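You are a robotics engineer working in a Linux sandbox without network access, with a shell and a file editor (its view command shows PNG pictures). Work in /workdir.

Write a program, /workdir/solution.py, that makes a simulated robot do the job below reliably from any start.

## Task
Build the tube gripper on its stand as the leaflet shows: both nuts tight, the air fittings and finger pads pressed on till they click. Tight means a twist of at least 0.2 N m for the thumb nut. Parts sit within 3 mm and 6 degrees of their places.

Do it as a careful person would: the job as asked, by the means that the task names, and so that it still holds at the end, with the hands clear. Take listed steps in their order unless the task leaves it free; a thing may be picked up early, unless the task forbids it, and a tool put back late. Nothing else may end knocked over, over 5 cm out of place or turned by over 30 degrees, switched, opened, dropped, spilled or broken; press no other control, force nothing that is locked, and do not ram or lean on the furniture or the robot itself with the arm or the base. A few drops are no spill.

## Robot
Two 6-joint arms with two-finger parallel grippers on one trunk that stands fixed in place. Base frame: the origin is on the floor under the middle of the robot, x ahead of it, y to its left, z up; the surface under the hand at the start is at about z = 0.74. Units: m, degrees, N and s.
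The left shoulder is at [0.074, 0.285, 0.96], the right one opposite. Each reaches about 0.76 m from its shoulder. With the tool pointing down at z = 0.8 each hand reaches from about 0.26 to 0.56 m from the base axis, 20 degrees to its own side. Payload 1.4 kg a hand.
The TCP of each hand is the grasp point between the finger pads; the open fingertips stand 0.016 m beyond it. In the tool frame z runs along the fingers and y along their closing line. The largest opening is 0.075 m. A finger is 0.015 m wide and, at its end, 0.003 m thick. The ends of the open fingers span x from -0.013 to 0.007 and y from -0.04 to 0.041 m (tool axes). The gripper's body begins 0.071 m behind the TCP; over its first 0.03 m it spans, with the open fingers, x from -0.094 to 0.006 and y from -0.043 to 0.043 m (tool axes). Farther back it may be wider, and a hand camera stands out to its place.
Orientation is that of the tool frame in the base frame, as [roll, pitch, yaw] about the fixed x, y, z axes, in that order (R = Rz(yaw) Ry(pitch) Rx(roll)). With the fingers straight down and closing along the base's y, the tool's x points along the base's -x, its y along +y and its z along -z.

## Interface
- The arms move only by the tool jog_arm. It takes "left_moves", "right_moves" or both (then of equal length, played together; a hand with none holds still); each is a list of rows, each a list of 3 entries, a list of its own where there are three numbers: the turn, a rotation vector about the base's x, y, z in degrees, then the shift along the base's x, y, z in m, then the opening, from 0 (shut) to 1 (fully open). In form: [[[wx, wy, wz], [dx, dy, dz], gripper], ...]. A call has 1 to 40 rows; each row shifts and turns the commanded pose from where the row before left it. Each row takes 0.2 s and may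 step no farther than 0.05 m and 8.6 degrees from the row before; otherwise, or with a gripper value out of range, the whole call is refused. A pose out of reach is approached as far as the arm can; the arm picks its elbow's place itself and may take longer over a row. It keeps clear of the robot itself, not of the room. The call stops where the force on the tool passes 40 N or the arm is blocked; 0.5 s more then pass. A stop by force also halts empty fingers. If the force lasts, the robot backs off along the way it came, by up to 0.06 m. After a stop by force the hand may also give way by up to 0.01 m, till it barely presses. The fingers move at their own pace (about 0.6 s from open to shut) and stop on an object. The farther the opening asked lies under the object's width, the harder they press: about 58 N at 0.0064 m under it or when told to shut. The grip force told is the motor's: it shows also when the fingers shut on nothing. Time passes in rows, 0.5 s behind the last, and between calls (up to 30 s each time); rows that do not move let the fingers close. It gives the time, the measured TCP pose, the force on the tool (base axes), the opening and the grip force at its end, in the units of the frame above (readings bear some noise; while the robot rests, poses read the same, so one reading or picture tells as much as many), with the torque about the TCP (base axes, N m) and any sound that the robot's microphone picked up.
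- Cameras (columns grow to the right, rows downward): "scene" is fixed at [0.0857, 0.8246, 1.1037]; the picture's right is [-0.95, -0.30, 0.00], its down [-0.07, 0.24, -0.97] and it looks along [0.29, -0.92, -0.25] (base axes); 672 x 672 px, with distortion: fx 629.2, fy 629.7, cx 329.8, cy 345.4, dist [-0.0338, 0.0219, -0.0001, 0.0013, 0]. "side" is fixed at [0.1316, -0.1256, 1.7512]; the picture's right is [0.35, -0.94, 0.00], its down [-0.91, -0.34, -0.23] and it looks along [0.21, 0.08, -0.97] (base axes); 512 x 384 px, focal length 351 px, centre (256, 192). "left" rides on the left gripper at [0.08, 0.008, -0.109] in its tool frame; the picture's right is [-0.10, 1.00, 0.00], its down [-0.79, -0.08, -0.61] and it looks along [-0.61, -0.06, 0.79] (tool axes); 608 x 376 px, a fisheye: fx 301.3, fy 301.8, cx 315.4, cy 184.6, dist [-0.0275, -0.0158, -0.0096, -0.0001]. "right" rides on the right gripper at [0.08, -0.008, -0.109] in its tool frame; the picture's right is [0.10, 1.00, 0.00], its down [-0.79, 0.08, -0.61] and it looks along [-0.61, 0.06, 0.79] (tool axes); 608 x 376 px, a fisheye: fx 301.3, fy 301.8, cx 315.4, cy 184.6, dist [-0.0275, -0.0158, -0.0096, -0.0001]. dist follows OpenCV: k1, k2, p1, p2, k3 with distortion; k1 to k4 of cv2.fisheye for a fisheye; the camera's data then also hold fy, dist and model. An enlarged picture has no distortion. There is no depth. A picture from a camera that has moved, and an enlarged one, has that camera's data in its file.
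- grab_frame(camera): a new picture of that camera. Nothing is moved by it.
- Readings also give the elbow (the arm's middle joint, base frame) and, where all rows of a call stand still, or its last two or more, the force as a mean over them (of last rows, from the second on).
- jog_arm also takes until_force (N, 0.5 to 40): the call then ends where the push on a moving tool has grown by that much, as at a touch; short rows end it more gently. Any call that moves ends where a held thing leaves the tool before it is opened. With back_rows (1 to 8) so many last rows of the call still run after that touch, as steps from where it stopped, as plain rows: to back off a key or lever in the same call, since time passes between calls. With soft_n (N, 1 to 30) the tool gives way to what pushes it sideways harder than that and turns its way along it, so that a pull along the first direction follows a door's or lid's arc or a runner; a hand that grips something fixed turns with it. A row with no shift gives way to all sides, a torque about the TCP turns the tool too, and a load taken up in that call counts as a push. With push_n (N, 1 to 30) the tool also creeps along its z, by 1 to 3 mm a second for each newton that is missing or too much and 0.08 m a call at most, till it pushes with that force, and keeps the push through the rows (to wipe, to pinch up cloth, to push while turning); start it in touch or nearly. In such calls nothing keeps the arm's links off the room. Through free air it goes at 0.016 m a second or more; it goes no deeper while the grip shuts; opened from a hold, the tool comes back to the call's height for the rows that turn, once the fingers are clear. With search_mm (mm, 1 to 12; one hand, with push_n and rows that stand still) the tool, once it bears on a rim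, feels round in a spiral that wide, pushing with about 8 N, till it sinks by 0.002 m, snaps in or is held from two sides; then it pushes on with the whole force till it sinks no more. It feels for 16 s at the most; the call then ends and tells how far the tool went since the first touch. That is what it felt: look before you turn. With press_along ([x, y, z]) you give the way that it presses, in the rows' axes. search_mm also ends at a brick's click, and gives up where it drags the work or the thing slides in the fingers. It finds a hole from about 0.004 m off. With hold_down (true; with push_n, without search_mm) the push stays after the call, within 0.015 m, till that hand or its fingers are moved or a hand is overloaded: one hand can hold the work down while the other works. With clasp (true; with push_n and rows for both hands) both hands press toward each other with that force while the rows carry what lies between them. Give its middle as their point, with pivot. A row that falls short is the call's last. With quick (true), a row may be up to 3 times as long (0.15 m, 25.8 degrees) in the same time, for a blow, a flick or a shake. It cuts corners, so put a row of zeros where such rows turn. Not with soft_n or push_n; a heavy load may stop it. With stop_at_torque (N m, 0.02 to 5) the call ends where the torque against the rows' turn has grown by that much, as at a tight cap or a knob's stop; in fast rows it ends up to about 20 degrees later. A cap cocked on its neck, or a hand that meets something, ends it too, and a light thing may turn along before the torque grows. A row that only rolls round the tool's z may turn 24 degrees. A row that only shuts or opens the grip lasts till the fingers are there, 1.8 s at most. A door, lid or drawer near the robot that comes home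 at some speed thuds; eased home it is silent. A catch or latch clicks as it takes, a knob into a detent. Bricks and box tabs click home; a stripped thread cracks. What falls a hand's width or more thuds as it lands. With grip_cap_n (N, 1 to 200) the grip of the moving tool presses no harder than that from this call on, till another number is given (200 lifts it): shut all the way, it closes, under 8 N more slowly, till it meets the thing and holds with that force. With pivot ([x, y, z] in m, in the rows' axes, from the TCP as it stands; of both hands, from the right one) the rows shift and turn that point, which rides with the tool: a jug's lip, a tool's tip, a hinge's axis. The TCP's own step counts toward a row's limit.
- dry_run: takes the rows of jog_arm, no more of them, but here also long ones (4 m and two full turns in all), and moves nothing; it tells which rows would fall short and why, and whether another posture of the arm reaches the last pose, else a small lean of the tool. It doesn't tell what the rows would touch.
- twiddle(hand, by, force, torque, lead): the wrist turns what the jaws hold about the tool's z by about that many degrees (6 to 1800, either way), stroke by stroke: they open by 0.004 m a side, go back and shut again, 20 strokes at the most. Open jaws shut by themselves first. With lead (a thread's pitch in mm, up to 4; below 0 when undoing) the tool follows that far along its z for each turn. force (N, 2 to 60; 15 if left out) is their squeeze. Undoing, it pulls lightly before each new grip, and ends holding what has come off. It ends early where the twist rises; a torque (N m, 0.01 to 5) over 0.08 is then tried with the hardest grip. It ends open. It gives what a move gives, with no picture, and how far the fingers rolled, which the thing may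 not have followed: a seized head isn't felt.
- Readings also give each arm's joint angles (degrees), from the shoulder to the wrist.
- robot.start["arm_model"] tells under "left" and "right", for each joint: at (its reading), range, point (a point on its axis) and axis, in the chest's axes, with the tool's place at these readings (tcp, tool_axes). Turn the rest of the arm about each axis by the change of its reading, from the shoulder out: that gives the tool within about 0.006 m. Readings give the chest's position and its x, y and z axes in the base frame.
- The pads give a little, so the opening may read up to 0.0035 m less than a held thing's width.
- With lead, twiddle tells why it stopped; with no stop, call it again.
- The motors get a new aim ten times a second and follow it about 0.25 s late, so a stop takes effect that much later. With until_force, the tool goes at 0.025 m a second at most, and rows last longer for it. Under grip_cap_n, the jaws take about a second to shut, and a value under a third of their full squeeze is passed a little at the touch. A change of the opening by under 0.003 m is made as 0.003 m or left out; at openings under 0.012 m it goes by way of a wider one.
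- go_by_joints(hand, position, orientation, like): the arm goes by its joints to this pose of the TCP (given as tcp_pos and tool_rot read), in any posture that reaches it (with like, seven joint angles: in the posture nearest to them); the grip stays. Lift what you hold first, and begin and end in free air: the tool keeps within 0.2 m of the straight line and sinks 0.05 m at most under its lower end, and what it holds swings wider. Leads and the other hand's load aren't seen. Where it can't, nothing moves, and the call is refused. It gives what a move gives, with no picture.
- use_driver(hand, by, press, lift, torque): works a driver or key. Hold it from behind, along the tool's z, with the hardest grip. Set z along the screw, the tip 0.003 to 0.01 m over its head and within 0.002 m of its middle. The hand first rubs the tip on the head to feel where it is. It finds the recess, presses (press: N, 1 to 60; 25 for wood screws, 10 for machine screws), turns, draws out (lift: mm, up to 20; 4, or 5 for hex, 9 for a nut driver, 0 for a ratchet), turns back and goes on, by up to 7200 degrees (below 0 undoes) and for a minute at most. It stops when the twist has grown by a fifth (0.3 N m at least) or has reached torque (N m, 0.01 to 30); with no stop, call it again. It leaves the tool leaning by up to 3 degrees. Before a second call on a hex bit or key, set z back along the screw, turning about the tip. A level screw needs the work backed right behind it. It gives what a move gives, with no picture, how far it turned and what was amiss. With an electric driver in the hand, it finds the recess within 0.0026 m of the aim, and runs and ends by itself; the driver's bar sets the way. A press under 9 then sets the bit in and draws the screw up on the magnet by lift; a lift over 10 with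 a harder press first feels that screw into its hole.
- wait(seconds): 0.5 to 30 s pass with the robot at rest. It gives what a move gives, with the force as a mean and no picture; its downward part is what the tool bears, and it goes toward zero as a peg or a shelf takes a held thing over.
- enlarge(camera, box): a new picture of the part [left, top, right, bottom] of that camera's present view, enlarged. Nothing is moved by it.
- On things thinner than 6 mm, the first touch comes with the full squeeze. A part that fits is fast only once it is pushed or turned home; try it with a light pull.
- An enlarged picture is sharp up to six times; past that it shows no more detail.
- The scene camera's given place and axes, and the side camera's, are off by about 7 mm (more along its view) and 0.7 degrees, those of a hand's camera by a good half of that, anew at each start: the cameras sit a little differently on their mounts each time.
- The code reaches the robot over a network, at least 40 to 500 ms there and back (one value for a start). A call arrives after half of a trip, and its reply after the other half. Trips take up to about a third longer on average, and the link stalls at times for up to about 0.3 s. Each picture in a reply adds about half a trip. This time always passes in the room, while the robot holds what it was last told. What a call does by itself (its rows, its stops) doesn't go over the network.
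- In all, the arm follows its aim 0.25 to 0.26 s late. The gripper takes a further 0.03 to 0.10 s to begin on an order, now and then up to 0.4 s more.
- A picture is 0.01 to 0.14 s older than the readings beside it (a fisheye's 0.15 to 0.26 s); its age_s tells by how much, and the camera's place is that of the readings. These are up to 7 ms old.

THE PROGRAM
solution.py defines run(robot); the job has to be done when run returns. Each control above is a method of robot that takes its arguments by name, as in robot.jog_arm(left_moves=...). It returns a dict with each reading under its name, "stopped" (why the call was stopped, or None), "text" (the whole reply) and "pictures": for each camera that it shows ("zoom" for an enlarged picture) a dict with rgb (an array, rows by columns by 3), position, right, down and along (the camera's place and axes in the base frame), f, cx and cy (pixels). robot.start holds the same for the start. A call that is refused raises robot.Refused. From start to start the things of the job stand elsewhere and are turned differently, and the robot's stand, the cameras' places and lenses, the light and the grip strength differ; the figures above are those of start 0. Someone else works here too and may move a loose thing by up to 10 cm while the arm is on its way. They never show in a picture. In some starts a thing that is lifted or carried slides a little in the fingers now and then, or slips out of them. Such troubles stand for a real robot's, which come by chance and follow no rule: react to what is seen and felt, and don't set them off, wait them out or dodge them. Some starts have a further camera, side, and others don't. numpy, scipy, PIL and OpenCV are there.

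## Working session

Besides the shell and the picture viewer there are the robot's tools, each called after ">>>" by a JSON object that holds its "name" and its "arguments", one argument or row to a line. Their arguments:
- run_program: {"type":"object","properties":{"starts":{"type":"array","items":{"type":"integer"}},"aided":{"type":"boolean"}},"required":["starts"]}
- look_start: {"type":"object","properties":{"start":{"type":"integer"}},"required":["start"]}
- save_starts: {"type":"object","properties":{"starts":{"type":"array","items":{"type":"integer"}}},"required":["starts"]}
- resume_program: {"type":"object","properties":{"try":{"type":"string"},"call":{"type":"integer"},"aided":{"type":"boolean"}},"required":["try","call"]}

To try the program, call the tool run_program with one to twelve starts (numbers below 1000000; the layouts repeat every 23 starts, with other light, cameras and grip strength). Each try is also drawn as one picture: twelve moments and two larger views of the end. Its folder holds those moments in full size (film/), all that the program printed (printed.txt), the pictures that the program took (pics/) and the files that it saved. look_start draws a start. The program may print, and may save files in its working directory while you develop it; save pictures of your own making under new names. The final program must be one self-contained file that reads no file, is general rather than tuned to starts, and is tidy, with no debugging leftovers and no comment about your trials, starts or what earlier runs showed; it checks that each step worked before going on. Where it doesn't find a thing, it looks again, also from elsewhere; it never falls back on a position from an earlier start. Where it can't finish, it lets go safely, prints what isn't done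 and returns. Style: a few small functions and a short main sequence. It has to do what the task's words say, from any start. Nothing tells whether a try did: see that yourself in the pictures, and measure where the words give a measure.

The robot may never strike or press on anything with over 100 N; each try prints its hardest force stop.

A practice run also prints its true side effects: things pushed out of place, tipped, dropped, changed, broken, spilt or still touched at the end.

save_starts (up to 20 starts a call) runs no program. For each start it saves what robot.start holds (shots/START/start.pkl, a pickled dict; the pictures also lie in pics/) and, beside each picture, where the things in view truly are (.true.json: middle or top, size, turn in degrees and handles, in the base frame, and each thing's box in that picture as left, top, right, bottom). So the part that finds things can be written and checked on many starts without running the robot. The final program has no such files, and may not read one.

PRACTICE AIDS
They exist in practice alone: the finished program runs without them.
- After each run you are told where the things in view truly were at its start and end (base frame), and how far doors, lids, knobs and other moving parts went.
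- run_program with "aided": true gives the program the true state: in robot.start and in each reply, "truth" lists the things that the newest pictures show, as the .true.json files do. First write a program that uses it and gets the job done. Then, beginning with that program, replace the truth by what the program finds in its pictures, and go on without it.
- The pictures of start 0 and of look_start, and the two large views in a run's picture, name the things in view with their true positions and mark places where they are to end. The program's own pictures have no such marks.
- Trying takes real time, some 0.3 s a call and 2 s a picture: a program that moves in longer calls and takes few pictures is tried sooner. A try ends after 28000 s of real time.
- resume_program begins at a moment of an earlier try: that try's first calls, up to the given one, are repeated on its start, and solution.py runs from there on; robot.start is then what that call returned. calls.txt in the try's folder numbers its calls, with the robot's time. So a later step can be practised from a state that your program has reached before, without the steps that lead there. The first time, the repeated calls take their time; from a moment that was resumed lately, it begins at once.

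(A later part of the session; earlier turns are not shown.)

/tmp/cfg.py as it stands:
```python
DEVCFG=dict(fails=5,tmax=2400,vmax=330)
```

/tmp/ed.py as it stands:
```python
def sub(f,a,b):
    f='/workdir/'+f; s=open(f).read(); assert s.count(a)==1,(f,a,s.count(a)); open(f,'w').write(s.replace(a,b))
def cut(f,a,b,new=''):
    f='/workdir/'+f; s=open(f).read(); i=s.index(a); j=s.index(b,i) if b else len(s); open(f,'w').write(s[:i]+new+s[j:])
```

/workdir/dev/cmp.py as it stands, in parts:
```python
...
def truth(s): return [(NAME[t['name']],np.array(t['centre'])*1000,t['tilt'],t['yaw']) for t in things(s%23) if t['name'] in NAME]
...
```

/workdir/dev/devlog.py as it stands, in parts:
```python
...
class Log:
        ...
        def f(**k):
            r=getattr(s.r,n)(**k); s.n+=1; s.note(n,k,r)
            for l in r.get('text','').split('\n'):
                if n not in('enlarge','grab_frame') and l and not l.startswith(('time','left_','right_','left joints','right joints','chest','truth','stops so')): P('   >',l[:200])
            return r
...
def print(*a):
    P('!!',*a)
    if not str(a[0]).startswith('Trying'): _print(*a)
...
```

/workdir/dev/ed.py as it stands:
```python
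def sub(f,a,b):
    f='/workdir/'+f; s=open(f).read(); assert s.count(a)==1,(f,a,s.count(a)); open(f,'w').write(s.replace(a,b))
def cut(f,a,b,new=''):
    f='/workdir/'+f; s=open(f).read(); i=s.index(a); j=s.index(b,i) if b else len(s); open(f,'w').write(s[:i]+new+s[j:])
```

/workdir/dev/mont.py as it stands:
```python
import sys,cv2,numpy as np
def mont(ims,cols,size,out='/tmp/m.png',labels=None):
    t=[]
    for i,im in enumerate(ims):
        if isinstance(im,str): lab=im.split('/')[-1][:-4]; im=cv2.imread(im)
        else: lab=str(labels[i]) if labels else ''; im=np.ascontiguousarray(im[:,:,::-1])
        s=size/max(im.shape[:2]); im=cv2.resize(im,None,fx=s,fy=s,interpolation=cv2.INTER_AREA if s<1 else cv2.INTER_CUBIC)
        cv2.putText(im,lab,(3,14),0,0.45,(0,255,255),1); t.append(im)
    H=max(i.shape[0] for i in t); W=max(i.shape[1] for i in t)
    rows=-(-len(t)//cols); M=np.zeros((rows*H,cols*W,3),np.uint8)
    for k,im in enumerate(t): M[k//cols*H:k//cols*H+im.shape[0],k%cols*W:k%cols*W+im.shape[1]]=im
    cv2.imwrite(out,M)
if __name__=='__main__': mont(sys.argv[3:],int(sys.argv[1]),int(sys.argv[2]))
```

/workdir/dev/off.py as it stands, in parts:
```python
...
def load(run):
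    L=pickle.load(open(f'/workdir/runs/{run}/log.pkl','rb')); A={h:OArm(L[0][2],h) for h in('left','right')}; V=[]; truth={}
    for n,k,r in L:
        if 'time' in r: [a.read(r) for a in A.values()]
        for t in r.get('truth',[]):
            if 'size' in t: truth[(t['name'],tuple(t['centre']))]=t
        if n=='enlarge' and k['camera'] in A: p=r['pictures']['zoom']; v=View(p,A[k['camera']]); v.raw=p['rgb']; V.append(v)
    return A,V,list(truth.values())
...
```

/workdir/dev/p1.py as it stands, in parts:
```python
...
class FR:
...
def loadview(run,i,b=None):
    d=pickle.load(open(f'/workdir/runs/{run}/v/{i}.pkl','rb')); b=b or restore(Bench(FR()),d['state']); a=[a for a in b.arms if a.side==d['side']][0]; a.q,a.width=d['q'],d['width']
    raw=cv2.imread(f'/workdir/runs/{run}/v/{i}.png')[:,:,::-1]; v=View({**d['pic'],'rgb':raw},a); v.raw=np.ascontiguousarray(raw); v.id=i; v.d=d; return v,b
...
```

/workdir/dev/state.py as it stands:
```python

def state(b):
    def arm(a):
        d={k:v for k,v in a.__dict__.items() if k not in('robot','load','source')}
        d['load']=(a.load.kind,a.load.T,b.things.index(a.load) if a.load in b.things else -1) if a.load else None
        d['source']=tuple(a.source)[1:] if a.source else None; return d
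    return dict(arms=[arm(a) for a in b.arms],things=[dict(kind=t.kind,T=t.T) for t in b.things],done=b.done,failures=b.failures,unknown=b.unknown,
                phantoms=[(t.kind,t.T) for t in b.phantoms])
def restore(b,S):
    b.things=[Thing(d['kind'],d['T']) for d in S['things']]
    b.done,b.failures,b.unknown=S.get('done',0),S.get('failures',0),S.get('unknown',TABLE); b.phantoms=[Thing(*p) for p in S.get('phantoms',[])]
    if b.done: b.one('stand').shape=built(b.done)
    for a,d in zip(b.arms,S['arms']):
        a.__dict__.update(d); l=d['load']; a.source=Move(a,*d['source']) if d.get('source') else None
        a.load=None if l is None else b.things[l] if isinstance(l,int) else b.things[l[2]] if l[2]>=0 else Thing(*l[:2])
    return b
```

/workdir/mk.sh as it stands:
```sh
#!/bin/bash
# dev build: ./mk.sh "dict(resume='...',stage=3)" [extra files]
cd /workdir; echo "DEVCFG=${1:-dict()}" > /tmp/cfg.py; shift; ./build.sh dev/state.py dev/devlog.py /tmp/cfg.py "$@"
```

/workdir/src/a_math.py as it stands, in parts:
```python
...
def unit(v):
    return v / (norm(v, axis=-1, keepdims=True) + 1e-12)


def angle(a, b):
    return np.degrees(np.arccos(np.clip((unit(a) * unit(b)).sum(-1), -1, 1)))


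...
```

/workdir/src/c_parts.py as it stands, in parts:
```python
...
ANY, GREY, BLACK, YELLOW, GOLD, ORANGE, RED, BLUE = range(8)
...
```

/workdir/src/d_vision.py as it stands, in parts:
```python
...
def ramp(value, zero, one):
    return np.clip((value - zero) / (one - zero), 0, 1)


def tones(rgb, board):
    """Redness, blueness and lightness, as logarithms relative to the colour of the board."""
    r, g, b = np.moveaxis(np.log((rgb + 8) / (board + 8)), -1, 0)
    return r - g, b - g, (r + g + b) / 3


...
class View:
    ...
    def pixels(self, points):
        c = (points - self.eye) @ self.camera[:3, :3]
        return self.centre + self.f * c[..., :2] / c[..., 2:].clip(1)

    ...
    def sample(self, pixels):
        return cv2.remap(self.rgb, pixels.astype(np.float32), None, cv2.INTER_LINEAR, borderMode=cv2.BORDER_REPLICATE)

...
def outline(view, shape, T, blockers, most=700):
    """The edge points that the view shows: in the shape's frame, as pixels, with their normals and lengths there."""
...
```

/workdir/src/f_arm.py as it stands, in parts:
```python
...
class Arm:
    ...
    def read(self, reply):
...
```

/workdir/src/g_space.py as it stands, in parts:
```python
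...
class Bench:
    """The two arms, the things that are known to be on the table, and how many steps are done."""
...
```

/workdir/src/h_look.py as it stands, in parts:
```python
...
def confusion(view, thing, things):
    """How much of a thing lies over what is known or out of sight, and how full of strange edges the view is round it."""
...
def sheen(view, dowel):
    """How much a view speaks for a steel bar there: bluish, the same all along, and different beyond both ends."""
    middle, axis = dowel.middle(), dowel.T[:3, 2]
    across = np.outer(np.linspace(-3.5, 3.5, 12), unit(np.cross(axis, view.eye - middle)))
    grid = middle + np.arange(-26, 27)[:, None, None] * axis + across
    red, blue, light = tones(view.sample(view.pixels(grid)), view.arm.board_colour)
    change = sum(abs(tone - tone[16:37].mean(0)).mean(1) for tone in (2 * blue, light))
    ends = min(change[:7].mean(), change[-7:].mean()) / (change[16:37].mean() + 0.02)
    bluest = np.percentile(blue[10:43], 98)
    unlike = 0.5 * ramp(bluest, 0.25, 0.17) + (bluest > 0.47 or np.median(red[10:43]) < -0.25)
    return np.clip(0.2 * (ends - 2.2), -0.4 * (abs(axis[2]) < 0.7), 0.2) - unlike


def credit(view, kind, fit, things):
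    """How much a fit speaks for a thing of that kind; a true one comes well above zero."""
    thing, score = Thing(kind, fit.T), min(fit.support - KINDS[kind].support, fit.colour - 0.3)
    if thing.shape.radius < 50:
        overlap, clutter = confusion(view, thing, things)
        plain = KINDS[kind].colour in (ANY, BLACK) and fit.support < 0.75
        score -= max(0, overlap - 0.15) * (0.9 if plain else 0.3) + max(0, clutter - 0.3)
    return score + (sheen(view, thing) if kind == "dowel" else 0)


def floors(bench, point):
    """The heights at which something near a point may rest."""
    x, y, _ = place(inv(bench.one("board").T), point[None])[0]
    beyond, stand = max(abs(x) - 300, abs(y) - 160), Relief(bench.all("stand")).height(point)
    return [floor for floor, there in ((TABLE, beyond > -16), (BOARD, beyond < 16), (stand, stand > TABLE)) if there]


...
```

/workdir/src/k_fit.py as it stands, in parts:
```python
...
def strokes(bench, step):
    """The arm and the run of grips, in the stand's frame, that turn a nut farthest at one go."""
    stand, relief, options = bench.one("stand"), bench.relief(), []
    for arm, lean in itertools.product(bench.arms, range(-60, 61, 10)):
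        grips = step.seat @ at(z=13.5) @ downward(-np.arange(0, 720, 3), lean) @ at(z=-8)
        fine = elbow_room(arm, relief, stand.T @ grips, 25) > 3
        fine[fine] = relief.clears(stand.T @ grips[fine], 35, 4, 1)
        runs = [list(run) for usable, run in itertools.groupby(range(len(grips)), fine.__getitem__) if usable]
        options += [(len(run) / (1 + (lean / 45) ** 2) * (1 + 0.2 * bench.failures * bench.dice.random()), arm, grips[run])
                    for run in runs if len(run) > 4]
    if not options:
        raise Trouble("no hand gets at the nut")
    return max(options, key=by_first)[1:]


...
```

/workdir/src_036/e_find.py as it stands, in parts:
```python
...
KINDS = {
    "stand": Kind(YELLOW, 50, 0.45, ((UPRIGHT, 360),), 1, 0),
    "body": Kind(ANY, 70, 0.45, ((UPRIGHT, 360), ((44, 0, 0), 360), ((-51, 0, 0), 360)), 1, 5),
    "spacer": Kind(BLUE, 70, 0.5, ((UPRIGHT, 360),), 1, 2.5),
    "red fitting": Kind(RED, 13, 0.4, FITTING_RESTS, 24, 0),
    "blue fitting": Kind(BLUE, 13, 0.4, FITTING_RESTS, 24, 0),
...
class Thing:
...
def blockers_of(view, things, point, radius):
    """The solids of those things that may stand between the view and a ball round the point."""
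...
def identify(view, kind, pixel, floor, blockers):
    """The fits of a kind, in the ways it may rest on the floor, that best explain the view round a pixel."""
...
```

```bash
cd /workdir && sed -i 's|len(run) / (1 + (lean / 45) \*\* 2)|len(run) / (1 + (lean / 35) ** 2)|' src/k_fit.py && sed -n 6,30p dev/p1.py | cut -c1-220; grep -h "inspect dowel" runs/036_start*/log.txt | wc -l; cat > /tmp/t.py <<'E'
exec(open('/workdir/dev/cmp.py').read().split("if __name__=='__main__':\n  for d")[0])
for s in map(int,sys.argv[1:]):
    run=f'036_start{s}'; txt=open(f'/workdir/runs/{run}/log.txt').read().split('CHECK surveyed')[0]
    tr=[t for t in truth(s) if t[0]=='dowel']
    for m in re.finditer(r'inspect dowel (\w+) v (\d+) \[ *([-\d.]+) +([-\d.]+) +([-\d.]+) *\].*tilt ([\d.]+)',txt):
        n=int(m[2]); p=np.array([float(m[i]) for i in (3,4,5)])
        D=pickle.load(open(f'/workdir/runs/{run}/v/{n}.pkl','rb')); b=restore(Bench(FR()),D['state']); v=loadview(run,n,b) if 'b' in loadview.__code__.co_varnames[:3] else loadview(run,n)
        if isinstance(v,tuple): v=[x for x in v if isinstance(x,View)][0]
        bl=blockers_of(v,b.things,p,30); px=v.pixels(p[None])[0]
        fits=[f for fl in floors(b,p) for f in identify(v,'dowel',px,fl,bl)[:3]]
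        cr=[(credit(v,'dowel',f,b.things),f.support,angle(f.T[:3,2],Z)) for f in fits]
        d=min(norm(p-t[1]) for t in tr)
        print(s,n,m[1],'TRUE ' if d<14 else 'false',p.round(),'credit %.2f sup %.2f tilt %.0f'%max(cr) if cr else '',flush=True)
E
python /tmp/t.py 0 2 8 3 7 9 > /tmp/a.txt & python /tmp/t.py 10 12 13 14 16 18 > /tmp/b.txt; wait; cat /tmp/a.txt /tmp/b.txt
```

```text
exec(open('/workdir/dev/state.py').read())
def loadview(run,i,b=None):
    d=pickle.load(open(f'/workdir/runs/{run}/v/{i}.pkl','rb')); b=b or restore(Bench(FR()),d['state']); a=[a for a in b.arms if a.side==d['side']][0]; a.q,a.width=d['q'],d['width']
    raw=cv2.imread(f'/workdir/runs/{run}/v/{i}.png')[:,:,::-1]; v=View({**d['pic'],'rgb':raw},a); v.raw=np.ascontiguousarray(raw); v.id=i; v.d=d; return v,b
if __name__=='__main__':
    v,b=loadview('016_start0',40); stand=b.one('stand'); print([len(p) for p in hand_points(30)])
    for k,rel in(('spacer',at()),('body',at(z=12)),('red fitting',at(-16,-40,48)),('pad',at(18,0,122)),('nut',at(62,0,19))):
        t0=time.time(); G=grips(k)[0]; t1=time.time(); t=b.all(k)[-1]; m=plan(b,t,[stand.T@rel],45)
        print(k,G.shape,round(t1-t0,1),round(time.time()-t1,1),m.arm.side,'w',m.width,'open',m.opening,m.release,'tilt',angle((t.T@m.grip)[:3,2],-Z).round(),angle((m.T@m.grip)[:3,2],-Z).round(),'q',m.arm.reach(t.T@m.grip
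62
0 49 True TRUE  [ 234. -129.  768.] credit 0.39 sup 0.84 tilt 0
0 50 True false [ 544. -236.  758.] credit -0.29 sup 0.46 tilt 91
2 50 True TRUE  [326. -26. 769.] credit 0.28 sup 0.84 tilt 1
2 51 False TRUE  [379. 150. 759.] credit 0.39 sup 0.82 tilt 0
2 52 False false [468. 534. 749.] credit -0.45 sup 0.48 tilt 93
2 62 False false [ 448. -175.  748.] credit -1.63 sup 0.20 tilt 89
2 63 False TRUE  [377. 154. 763.] credit 0.37 sup 0.82 tilt 0
2 64 False false [ 447. -164.  740.] credit -1.62 sup 0.33 tilt 89
2 65 False false [481. 570. 750.] credit -1.56 sup 0.39 tilt 85
2 66 False false [ 449. -146.  744.] credit -1.59 sup 0.37 tilt 91
2 67 False false [457. 528. 766.] credit -0.44 sup 0.34 tilt 91
2 68 False false [243.  36. 751.] credit 0.09 sup 0.57 tilt 1
2 70 True false [458. 593. 745.] credit -1.32 sup 0.43 tilt 88
8 50 True false [589. 115. 768.] credit 0.39 sup 0.84 tilt 0
8 51 False false [ 454. -191.  745.] credit -0.50 sup 0.25 tilt 98
8 52 False false [ 581. -174.  758.] credit -0.53 sup 0.24 tilt 92
8 64 False false [521. -97. 759.] credit 0.22 sup 0.84 tilt 0
8 65 False false [ 519. -110.  773.] credit 0.23 sup 0.85 tilt 0
8 66 False false [662. 269. 741.] credit -0.26 sup 0.67 tilt 94
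8 69 False false [275. -12. 748.] credit -0.32 sup 0.67 tilt 90
8 70 False false [284. 409. 744.] credit -0.81 sup 0.44 tilt 87
8 72 True false [486. 511. 738.] credit -0.43 sup 0.34 tilt 87
3 49 True TRUE  [604. -84. 770.] credit 0.28 sup 0.84 tilt 0
3 50 False false [671. 278. 764.] credit -0.40 sup 0.55 tilt 89
3 51 True TRUE  [314.  71. 766.] credit 0.33 sup 0.78 tilt 1
7 49 True TRUE  [499. 152. 768.] credit 0.39 sup 0.84 tilt 0
7 51 False false [211.  -8. 745.] credit -0.60 sup 0.33 tilt 91
7 52 False false [ 589. -225.  742.] credit -0.42 sup 0.67 tilt 86
7 53 True TRUE  [ 362. -242.  759.] credit 0.28 sup 0.73 tilt 0
9 47 True TRUE  [512.  71. 769.] credit 0.36 sup 0.81 tilt 0
9 48 True TRUE  [517.  33. 769.] credit 0.37 sup 0.82 tilt 0
10 49 True TRUE  [319. 188. 766.] credit 0.36 sup 0.81 tilt 0
10 50 True TRUE  [ 383. -125.  747.] credit -0.04 sup 0.53 tilt 93
12 48 True TRUE  [551. -33. 769.] credit 0.36 sup 0.81 tilt 1
12 49 True TRUE  [282. 140. 768.] credit 0.37 sup 0.82 tilt 0
13 51 True false [ 605. -195.  767.] credit 0.37 sup 0.85 tilt 0
13 52 True false [ 355. -252.  766.] credit 0.36 sup 0.81 tilt 1
14 49 True TRUE  [365. 173. 767.] credit 0.37 sup 0.81 tilt 0
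14 50 False false [582. 119. 743.] credit -0.71 sup 0.24 tilt 2
14 51 True false [ 404. -106.  769.] credit 0.40 sup 0.82 tilt 0
16 52 True TRUE  [554. 318. 769.] credit 0.37 sup 0.82 tilt 0
16 53 False false [561.  90. 749.] credit -0.18 sup 0.80 tilt 92
16 54 False false [537. 527. 751.] credit -1.60 sup 0.21 tilt 88
16 56 True TRUE  [ 457. -167.  769.] credit 0.36 sup 0.84 tilt 0
18 46 True TRUE  [ 307. -144.  767.] credit 0.30 sup 0.75 tilt 2
18 47 False false [593. 150. 749.] credit -0.42 sup 0.33 tilt 91
18 48 False false [ 288. -179.  747.] credit -0.21 sup 0.49 tilt 97
18 49 False false [ 286. -144.  747.] credit -0.12 sup 0.34 tilt 8
18 50 False false [593. 325. 750.] credit -0.12 sup 0.72 tilt 89
18 60 False false [596. 109. 738.] credit -0.33 sup 0.69 tilt 89
18 62 False false [510. 390. 734.] credit -0.45 sup 0.30 tilt 91
18 63 False false [589. 316. 758.] credit 0.00 sup 0.79 tilt 89
18 64 False false [ 287. -188.  751.] credit -0.16 sup 0.35 tilt 8
18 65 True TRUE  [256.  76. 745.] credit 0.24 sup 0.58 tilt 93
```

```bash
cd /workdir && cat > /tmp/t.py <<'E'
exec(open('/workdir/dev/cmp.py').read().split("if __name__=='__main__':\n  for d")[0])
ims=[]
for s,ns,p in ((10,(50,),(383,-125,747)),(18,(65,),(256,76,745)),(16,(53,),(561,90,749)),(18,(63,),(589,316,758)),(8,(66,),(662,269,741)),(8,(69,),(275,-12,748)),(2,(68,),(243,36,751)),(18,(50,),(593,325,750))):
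  for n in ns:
    p=np.array(p,float); v,b=loadview(f'036_start{s}',n)
    bl=blockers_of(v,b.things,p,30); px=v.pixels(p[None])[0]
    fits=[f for fl in floors(b,p) for f in identify(v,'dowel',px,fl,bl)[:3]]
    f=max(fits,key=lambda f:credit(v,'dowel',f,b.things)); d=Thing('dowel',f.T)
    middle, axis = d.middle(), d.T[:3, 2]
    across = np.outer(np.linspace(-3.5, 3.5, 12), unit(np.cross(axis, v.eye - middle)))
    grid = middle + np.arange(-26, 27)[:, None, None] * axis + across
    red, blue, light = tones(v.sample(v.pixels(grid)), v.arm.board_colour)
    change = sum(abs(tone - tone[16:37].mean(0)).mean(1) for tone in (2 * blue, light))
    ends = min(change[:7].mean(), change[-7:].mean()) / (change[16:37].mean() + 0.02)
    print(s,n,'cr %.2f sup %.2f ends %.1f b98 %.2f red %.2f'%(credit(v,'dowel',f,b.things),f.support,ends,np.percentile(blue[10:43],98),np.median(red[10:43])),np.round(confusion(v,d,b.things),2))
    im=v.raw.copy()
    for x,y in outline(v,d.shape,d.T,[])[1].round().astype(int): im[y,x]=(0,255,0)
    cv2.imwrite(f'/tmp/d_{s}_{n}.png',im[:,:,::-1]); ims.append(f'/tmp/d_{s}_{n}.png')
import os; os.system('rm -f /tmp/m.png; python dev/mont.py 4 330 '+' '.join(ims))
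E
python /tmp/t.py
```

```text
10 50 cr -0.04 sup 0.52 ends 1.6 b98 0.32 red -0.08 [0.   0.26]
18 65 cr 0.20 sup 0.62 ends 2.5 b98 0.30 red -0.10 [0.   0.33]
16 53 cr -0.23 sup 0.79 ends 1.8 b98 0.00 red 0.02 [0.  0.2]
18 63 cr 0.00 sup 0.79 ends 3.0 b98 0.01 red 0.01 [0.   0.14]
8 66 cr -0.28 sup 0.68 ends 0.7 b98 0.22 red -0.09 [0.   0.29]
8 69 cr 0.18 sup 0.78 ends 2.7 b98 0.30 red -0.09 [1.   0.14]
2 68 cr 0.06 sup 0.54 ends 0.9 b98 0.26 red -0.09 [0.   0.33]
18 50 cr -0.12 sup 0.73 ends 2.7 b98 0.02 red 0.00 [0.   0.15]
```

View /tmp/m.png

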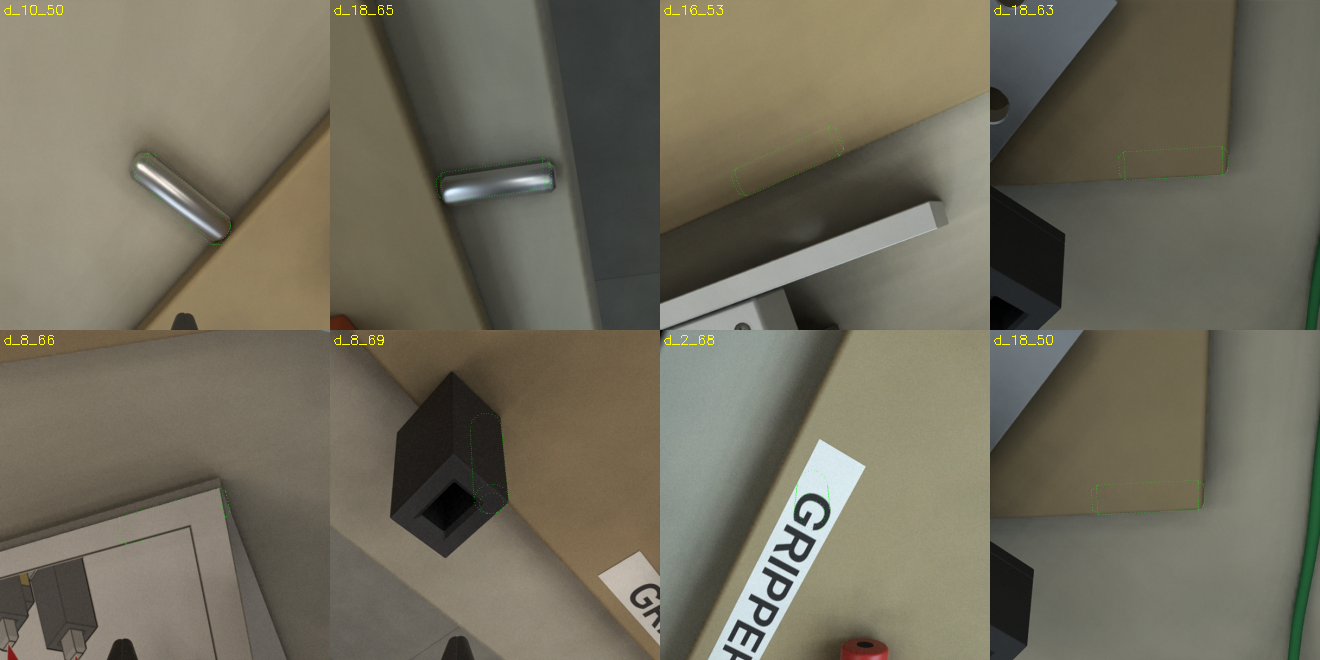

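```bash
cd /workdir && python - <<'E'
exec(open('/workdir/dev/ed.py').read())
sub('src/h_look.py','''        plain = KINDS[kind].colour in (ANY, BLACK) and fit.support < 0.75
''','''        plain = kind == "finger" or kind == "dowel" and (fit.support < 0.72 or abs(fit.T[2, 2]) < 0.9)
''')
sub('src/h_look.py','''    """How much a view speaks for a steel bar there: bluish, the same all along, and different beyond both ends."""''','''    """How much a view speaks for a steel bar there: bluish, with a gleam, the same all along, and ending there."""''')
sub('src/h_look.py','''    bluest = np.percentile(blue[10:43], 98)
''','''    bluest, profile = np.percentile(blue[10:43], 98), light[16:37].mean(0)
    gleam = 0.2 * ramp(profile.max() - profile[[0, -1]].max(), 0.2, 0.45)
''')
sub('src/h_look.py','''    return np.clip(0.2 * (ends - 2.2), -0.4''','''    return np.clip(0.2 * (ends - 2.2) + gleam, -0.4''')
E
sed -i 's/^import os; os.system.*//' /tmp/t.py; python /tmp/t.py; ./mk.sh "dict(fails=6,tmax=2800,vmax=380)"
```

```text
10 50 cr 0.16 sup 0.52 ends 1.6 b98 0.32 red -0.08 [0.   0.26]
18 65 cr 0.34 sup 0.62 ends 2.5 b98 0.30 red -0.10 [0.   0.33]
16 53 cr -0.23 sup 0.79 ends 1.8 b98 0.00 red 0.02 [0.  0.2]
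18 63 cr 0.00 sup 0.79 ends 3.0 b98 0.01 red 0.01 [0.   0.14]
8 66 cr -0.28 sup 0.68 ends 0.7 b98 0.22 red -0.09 [0.   0.29]
8 69 cr 0.18 sup 0.78 ends 2.7 b98 0.30 red -0.09 [1.   0.14]
2 68 cr 0.06 sup 0.54 ends 0.9 b98 0.26 red -0.09 [0.   0.33]
18 50 cr -0.12 sup 0.73 ends 2.7 b98 0.02 red 0.00 [0.   0.15]
```

```bash
cd /workdir && sed -e "s/for s,ns,p in (.*):/for s,ns,p in ((8,(69,),(275,-12,748)),(8,(64,),(521,-97,759)),(8,(65,),(519,-110,773)),(2,(51,),(379,150,759)),(0,(49,),(234,-129,768)),(3,(51,),(314,71,766)),(7,(53,),(362,-242,759)),(18,(46,),(307,-144,767)),(9,(47,),(512,71,769)),(12,(48,),(551,-33,769))):/" -e "s/np.round(confusion(v,d,b.things),2))/np.round(confusion(v,d,b.things),2),np.percentile(light[10:43],[50,90,98]))/" /tmp/t.py > /tmp/t2.py; python /tmp/t2.py
```

```text
8 69 cr 0.18 sup 0.78 ends 2.7 b98 0.30 red -0.09 [1.   0.14] [-0.96 -0.78 -0.72]
8 64 cr 0.22 sup 0.84 ends 1.2 b98 0.30 red -0.00 [0.71 0.11] [-0.27  0.01  0.71]
8 65 cr 0.23 sup 0.85 ends 1.2 b98 0.31 red -0.00 [0.73 0.11] [-0.4  -0.07  0.56]
2 51 cr 0.39 sup 0.82 ends 2.3 b98 0.28 red 0.02 [0.   0.14] [-0.35 -0.01  0.45]
0 49 cr 0.39 sup 0.84 ends 1.6 b98 0.31 red -0.04 [0.  0.2] [-0.29 -0.13  0.03]
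3 51 cr 0.33 sup 0.78 ends 1.4 b98 0.29 red -0.01 [0.   0.11] [-0.27 -0.12 -0.  ]
7 53 cr 0.28 sup 0.73 ends 1.7 b98 0.30 red -0.07 [0.   0.28] [-0.08  0.01  0.04]
18 46 cr 0.31 sup 0.76 ends 1.7 b98 0.29 red -0.03 [0.  0.1] [-0.11  0.03  0.09]
9 47 cr 0.37 sup 0.82 ends 1.4 b98 0.32 red -0.01 [0.   0.11] [-0.33 -0.13  0.55]
12 48 cr 0.36 sup 0.81 ends 1.1 b98 0.29 red -0.03 [0.   0.15] [-0.2   0.1   0.57]
```

```bash
cd /workdir && python - <<'E'
exec(open('/workdir/dev/ed.py').read())
sub('src/h_look.py','''(bluest > 0.47 or np.median(red[10:43]) < -0.25)''','''(bluest > 0.47 or np.median(red[10:43]) < -0.25 or profile.max() < -0.6)''')
E
python /tmp/t2.py | cut -c1-30; ./mk.sh "dict(fails=6,tmax=2800,vmax=380)"
```

```text
8 69 cr -0.38 sup 0.37 ends 0.
8 64 cr 0.22 sup 0.84 ends 1.2
8 65 cr 0.23 sup 0.85 ends 1.2
2 51 cr 0.39 sup 0.82 ends 2.3
0 49 cr 0.39 sup 0.84 ends 1.6
3 51 cr 0.33 sup 0.78 ends 1.4
7 53 cr 0.28 sup 0.73 ends 1.7
18 46 cr 0.31 sup 0.76 ends 1.
9 47 cr 0.37 sup 0.82 ends 1.4
12 48 cr 0.36 sup 0.81 ends 1.
```

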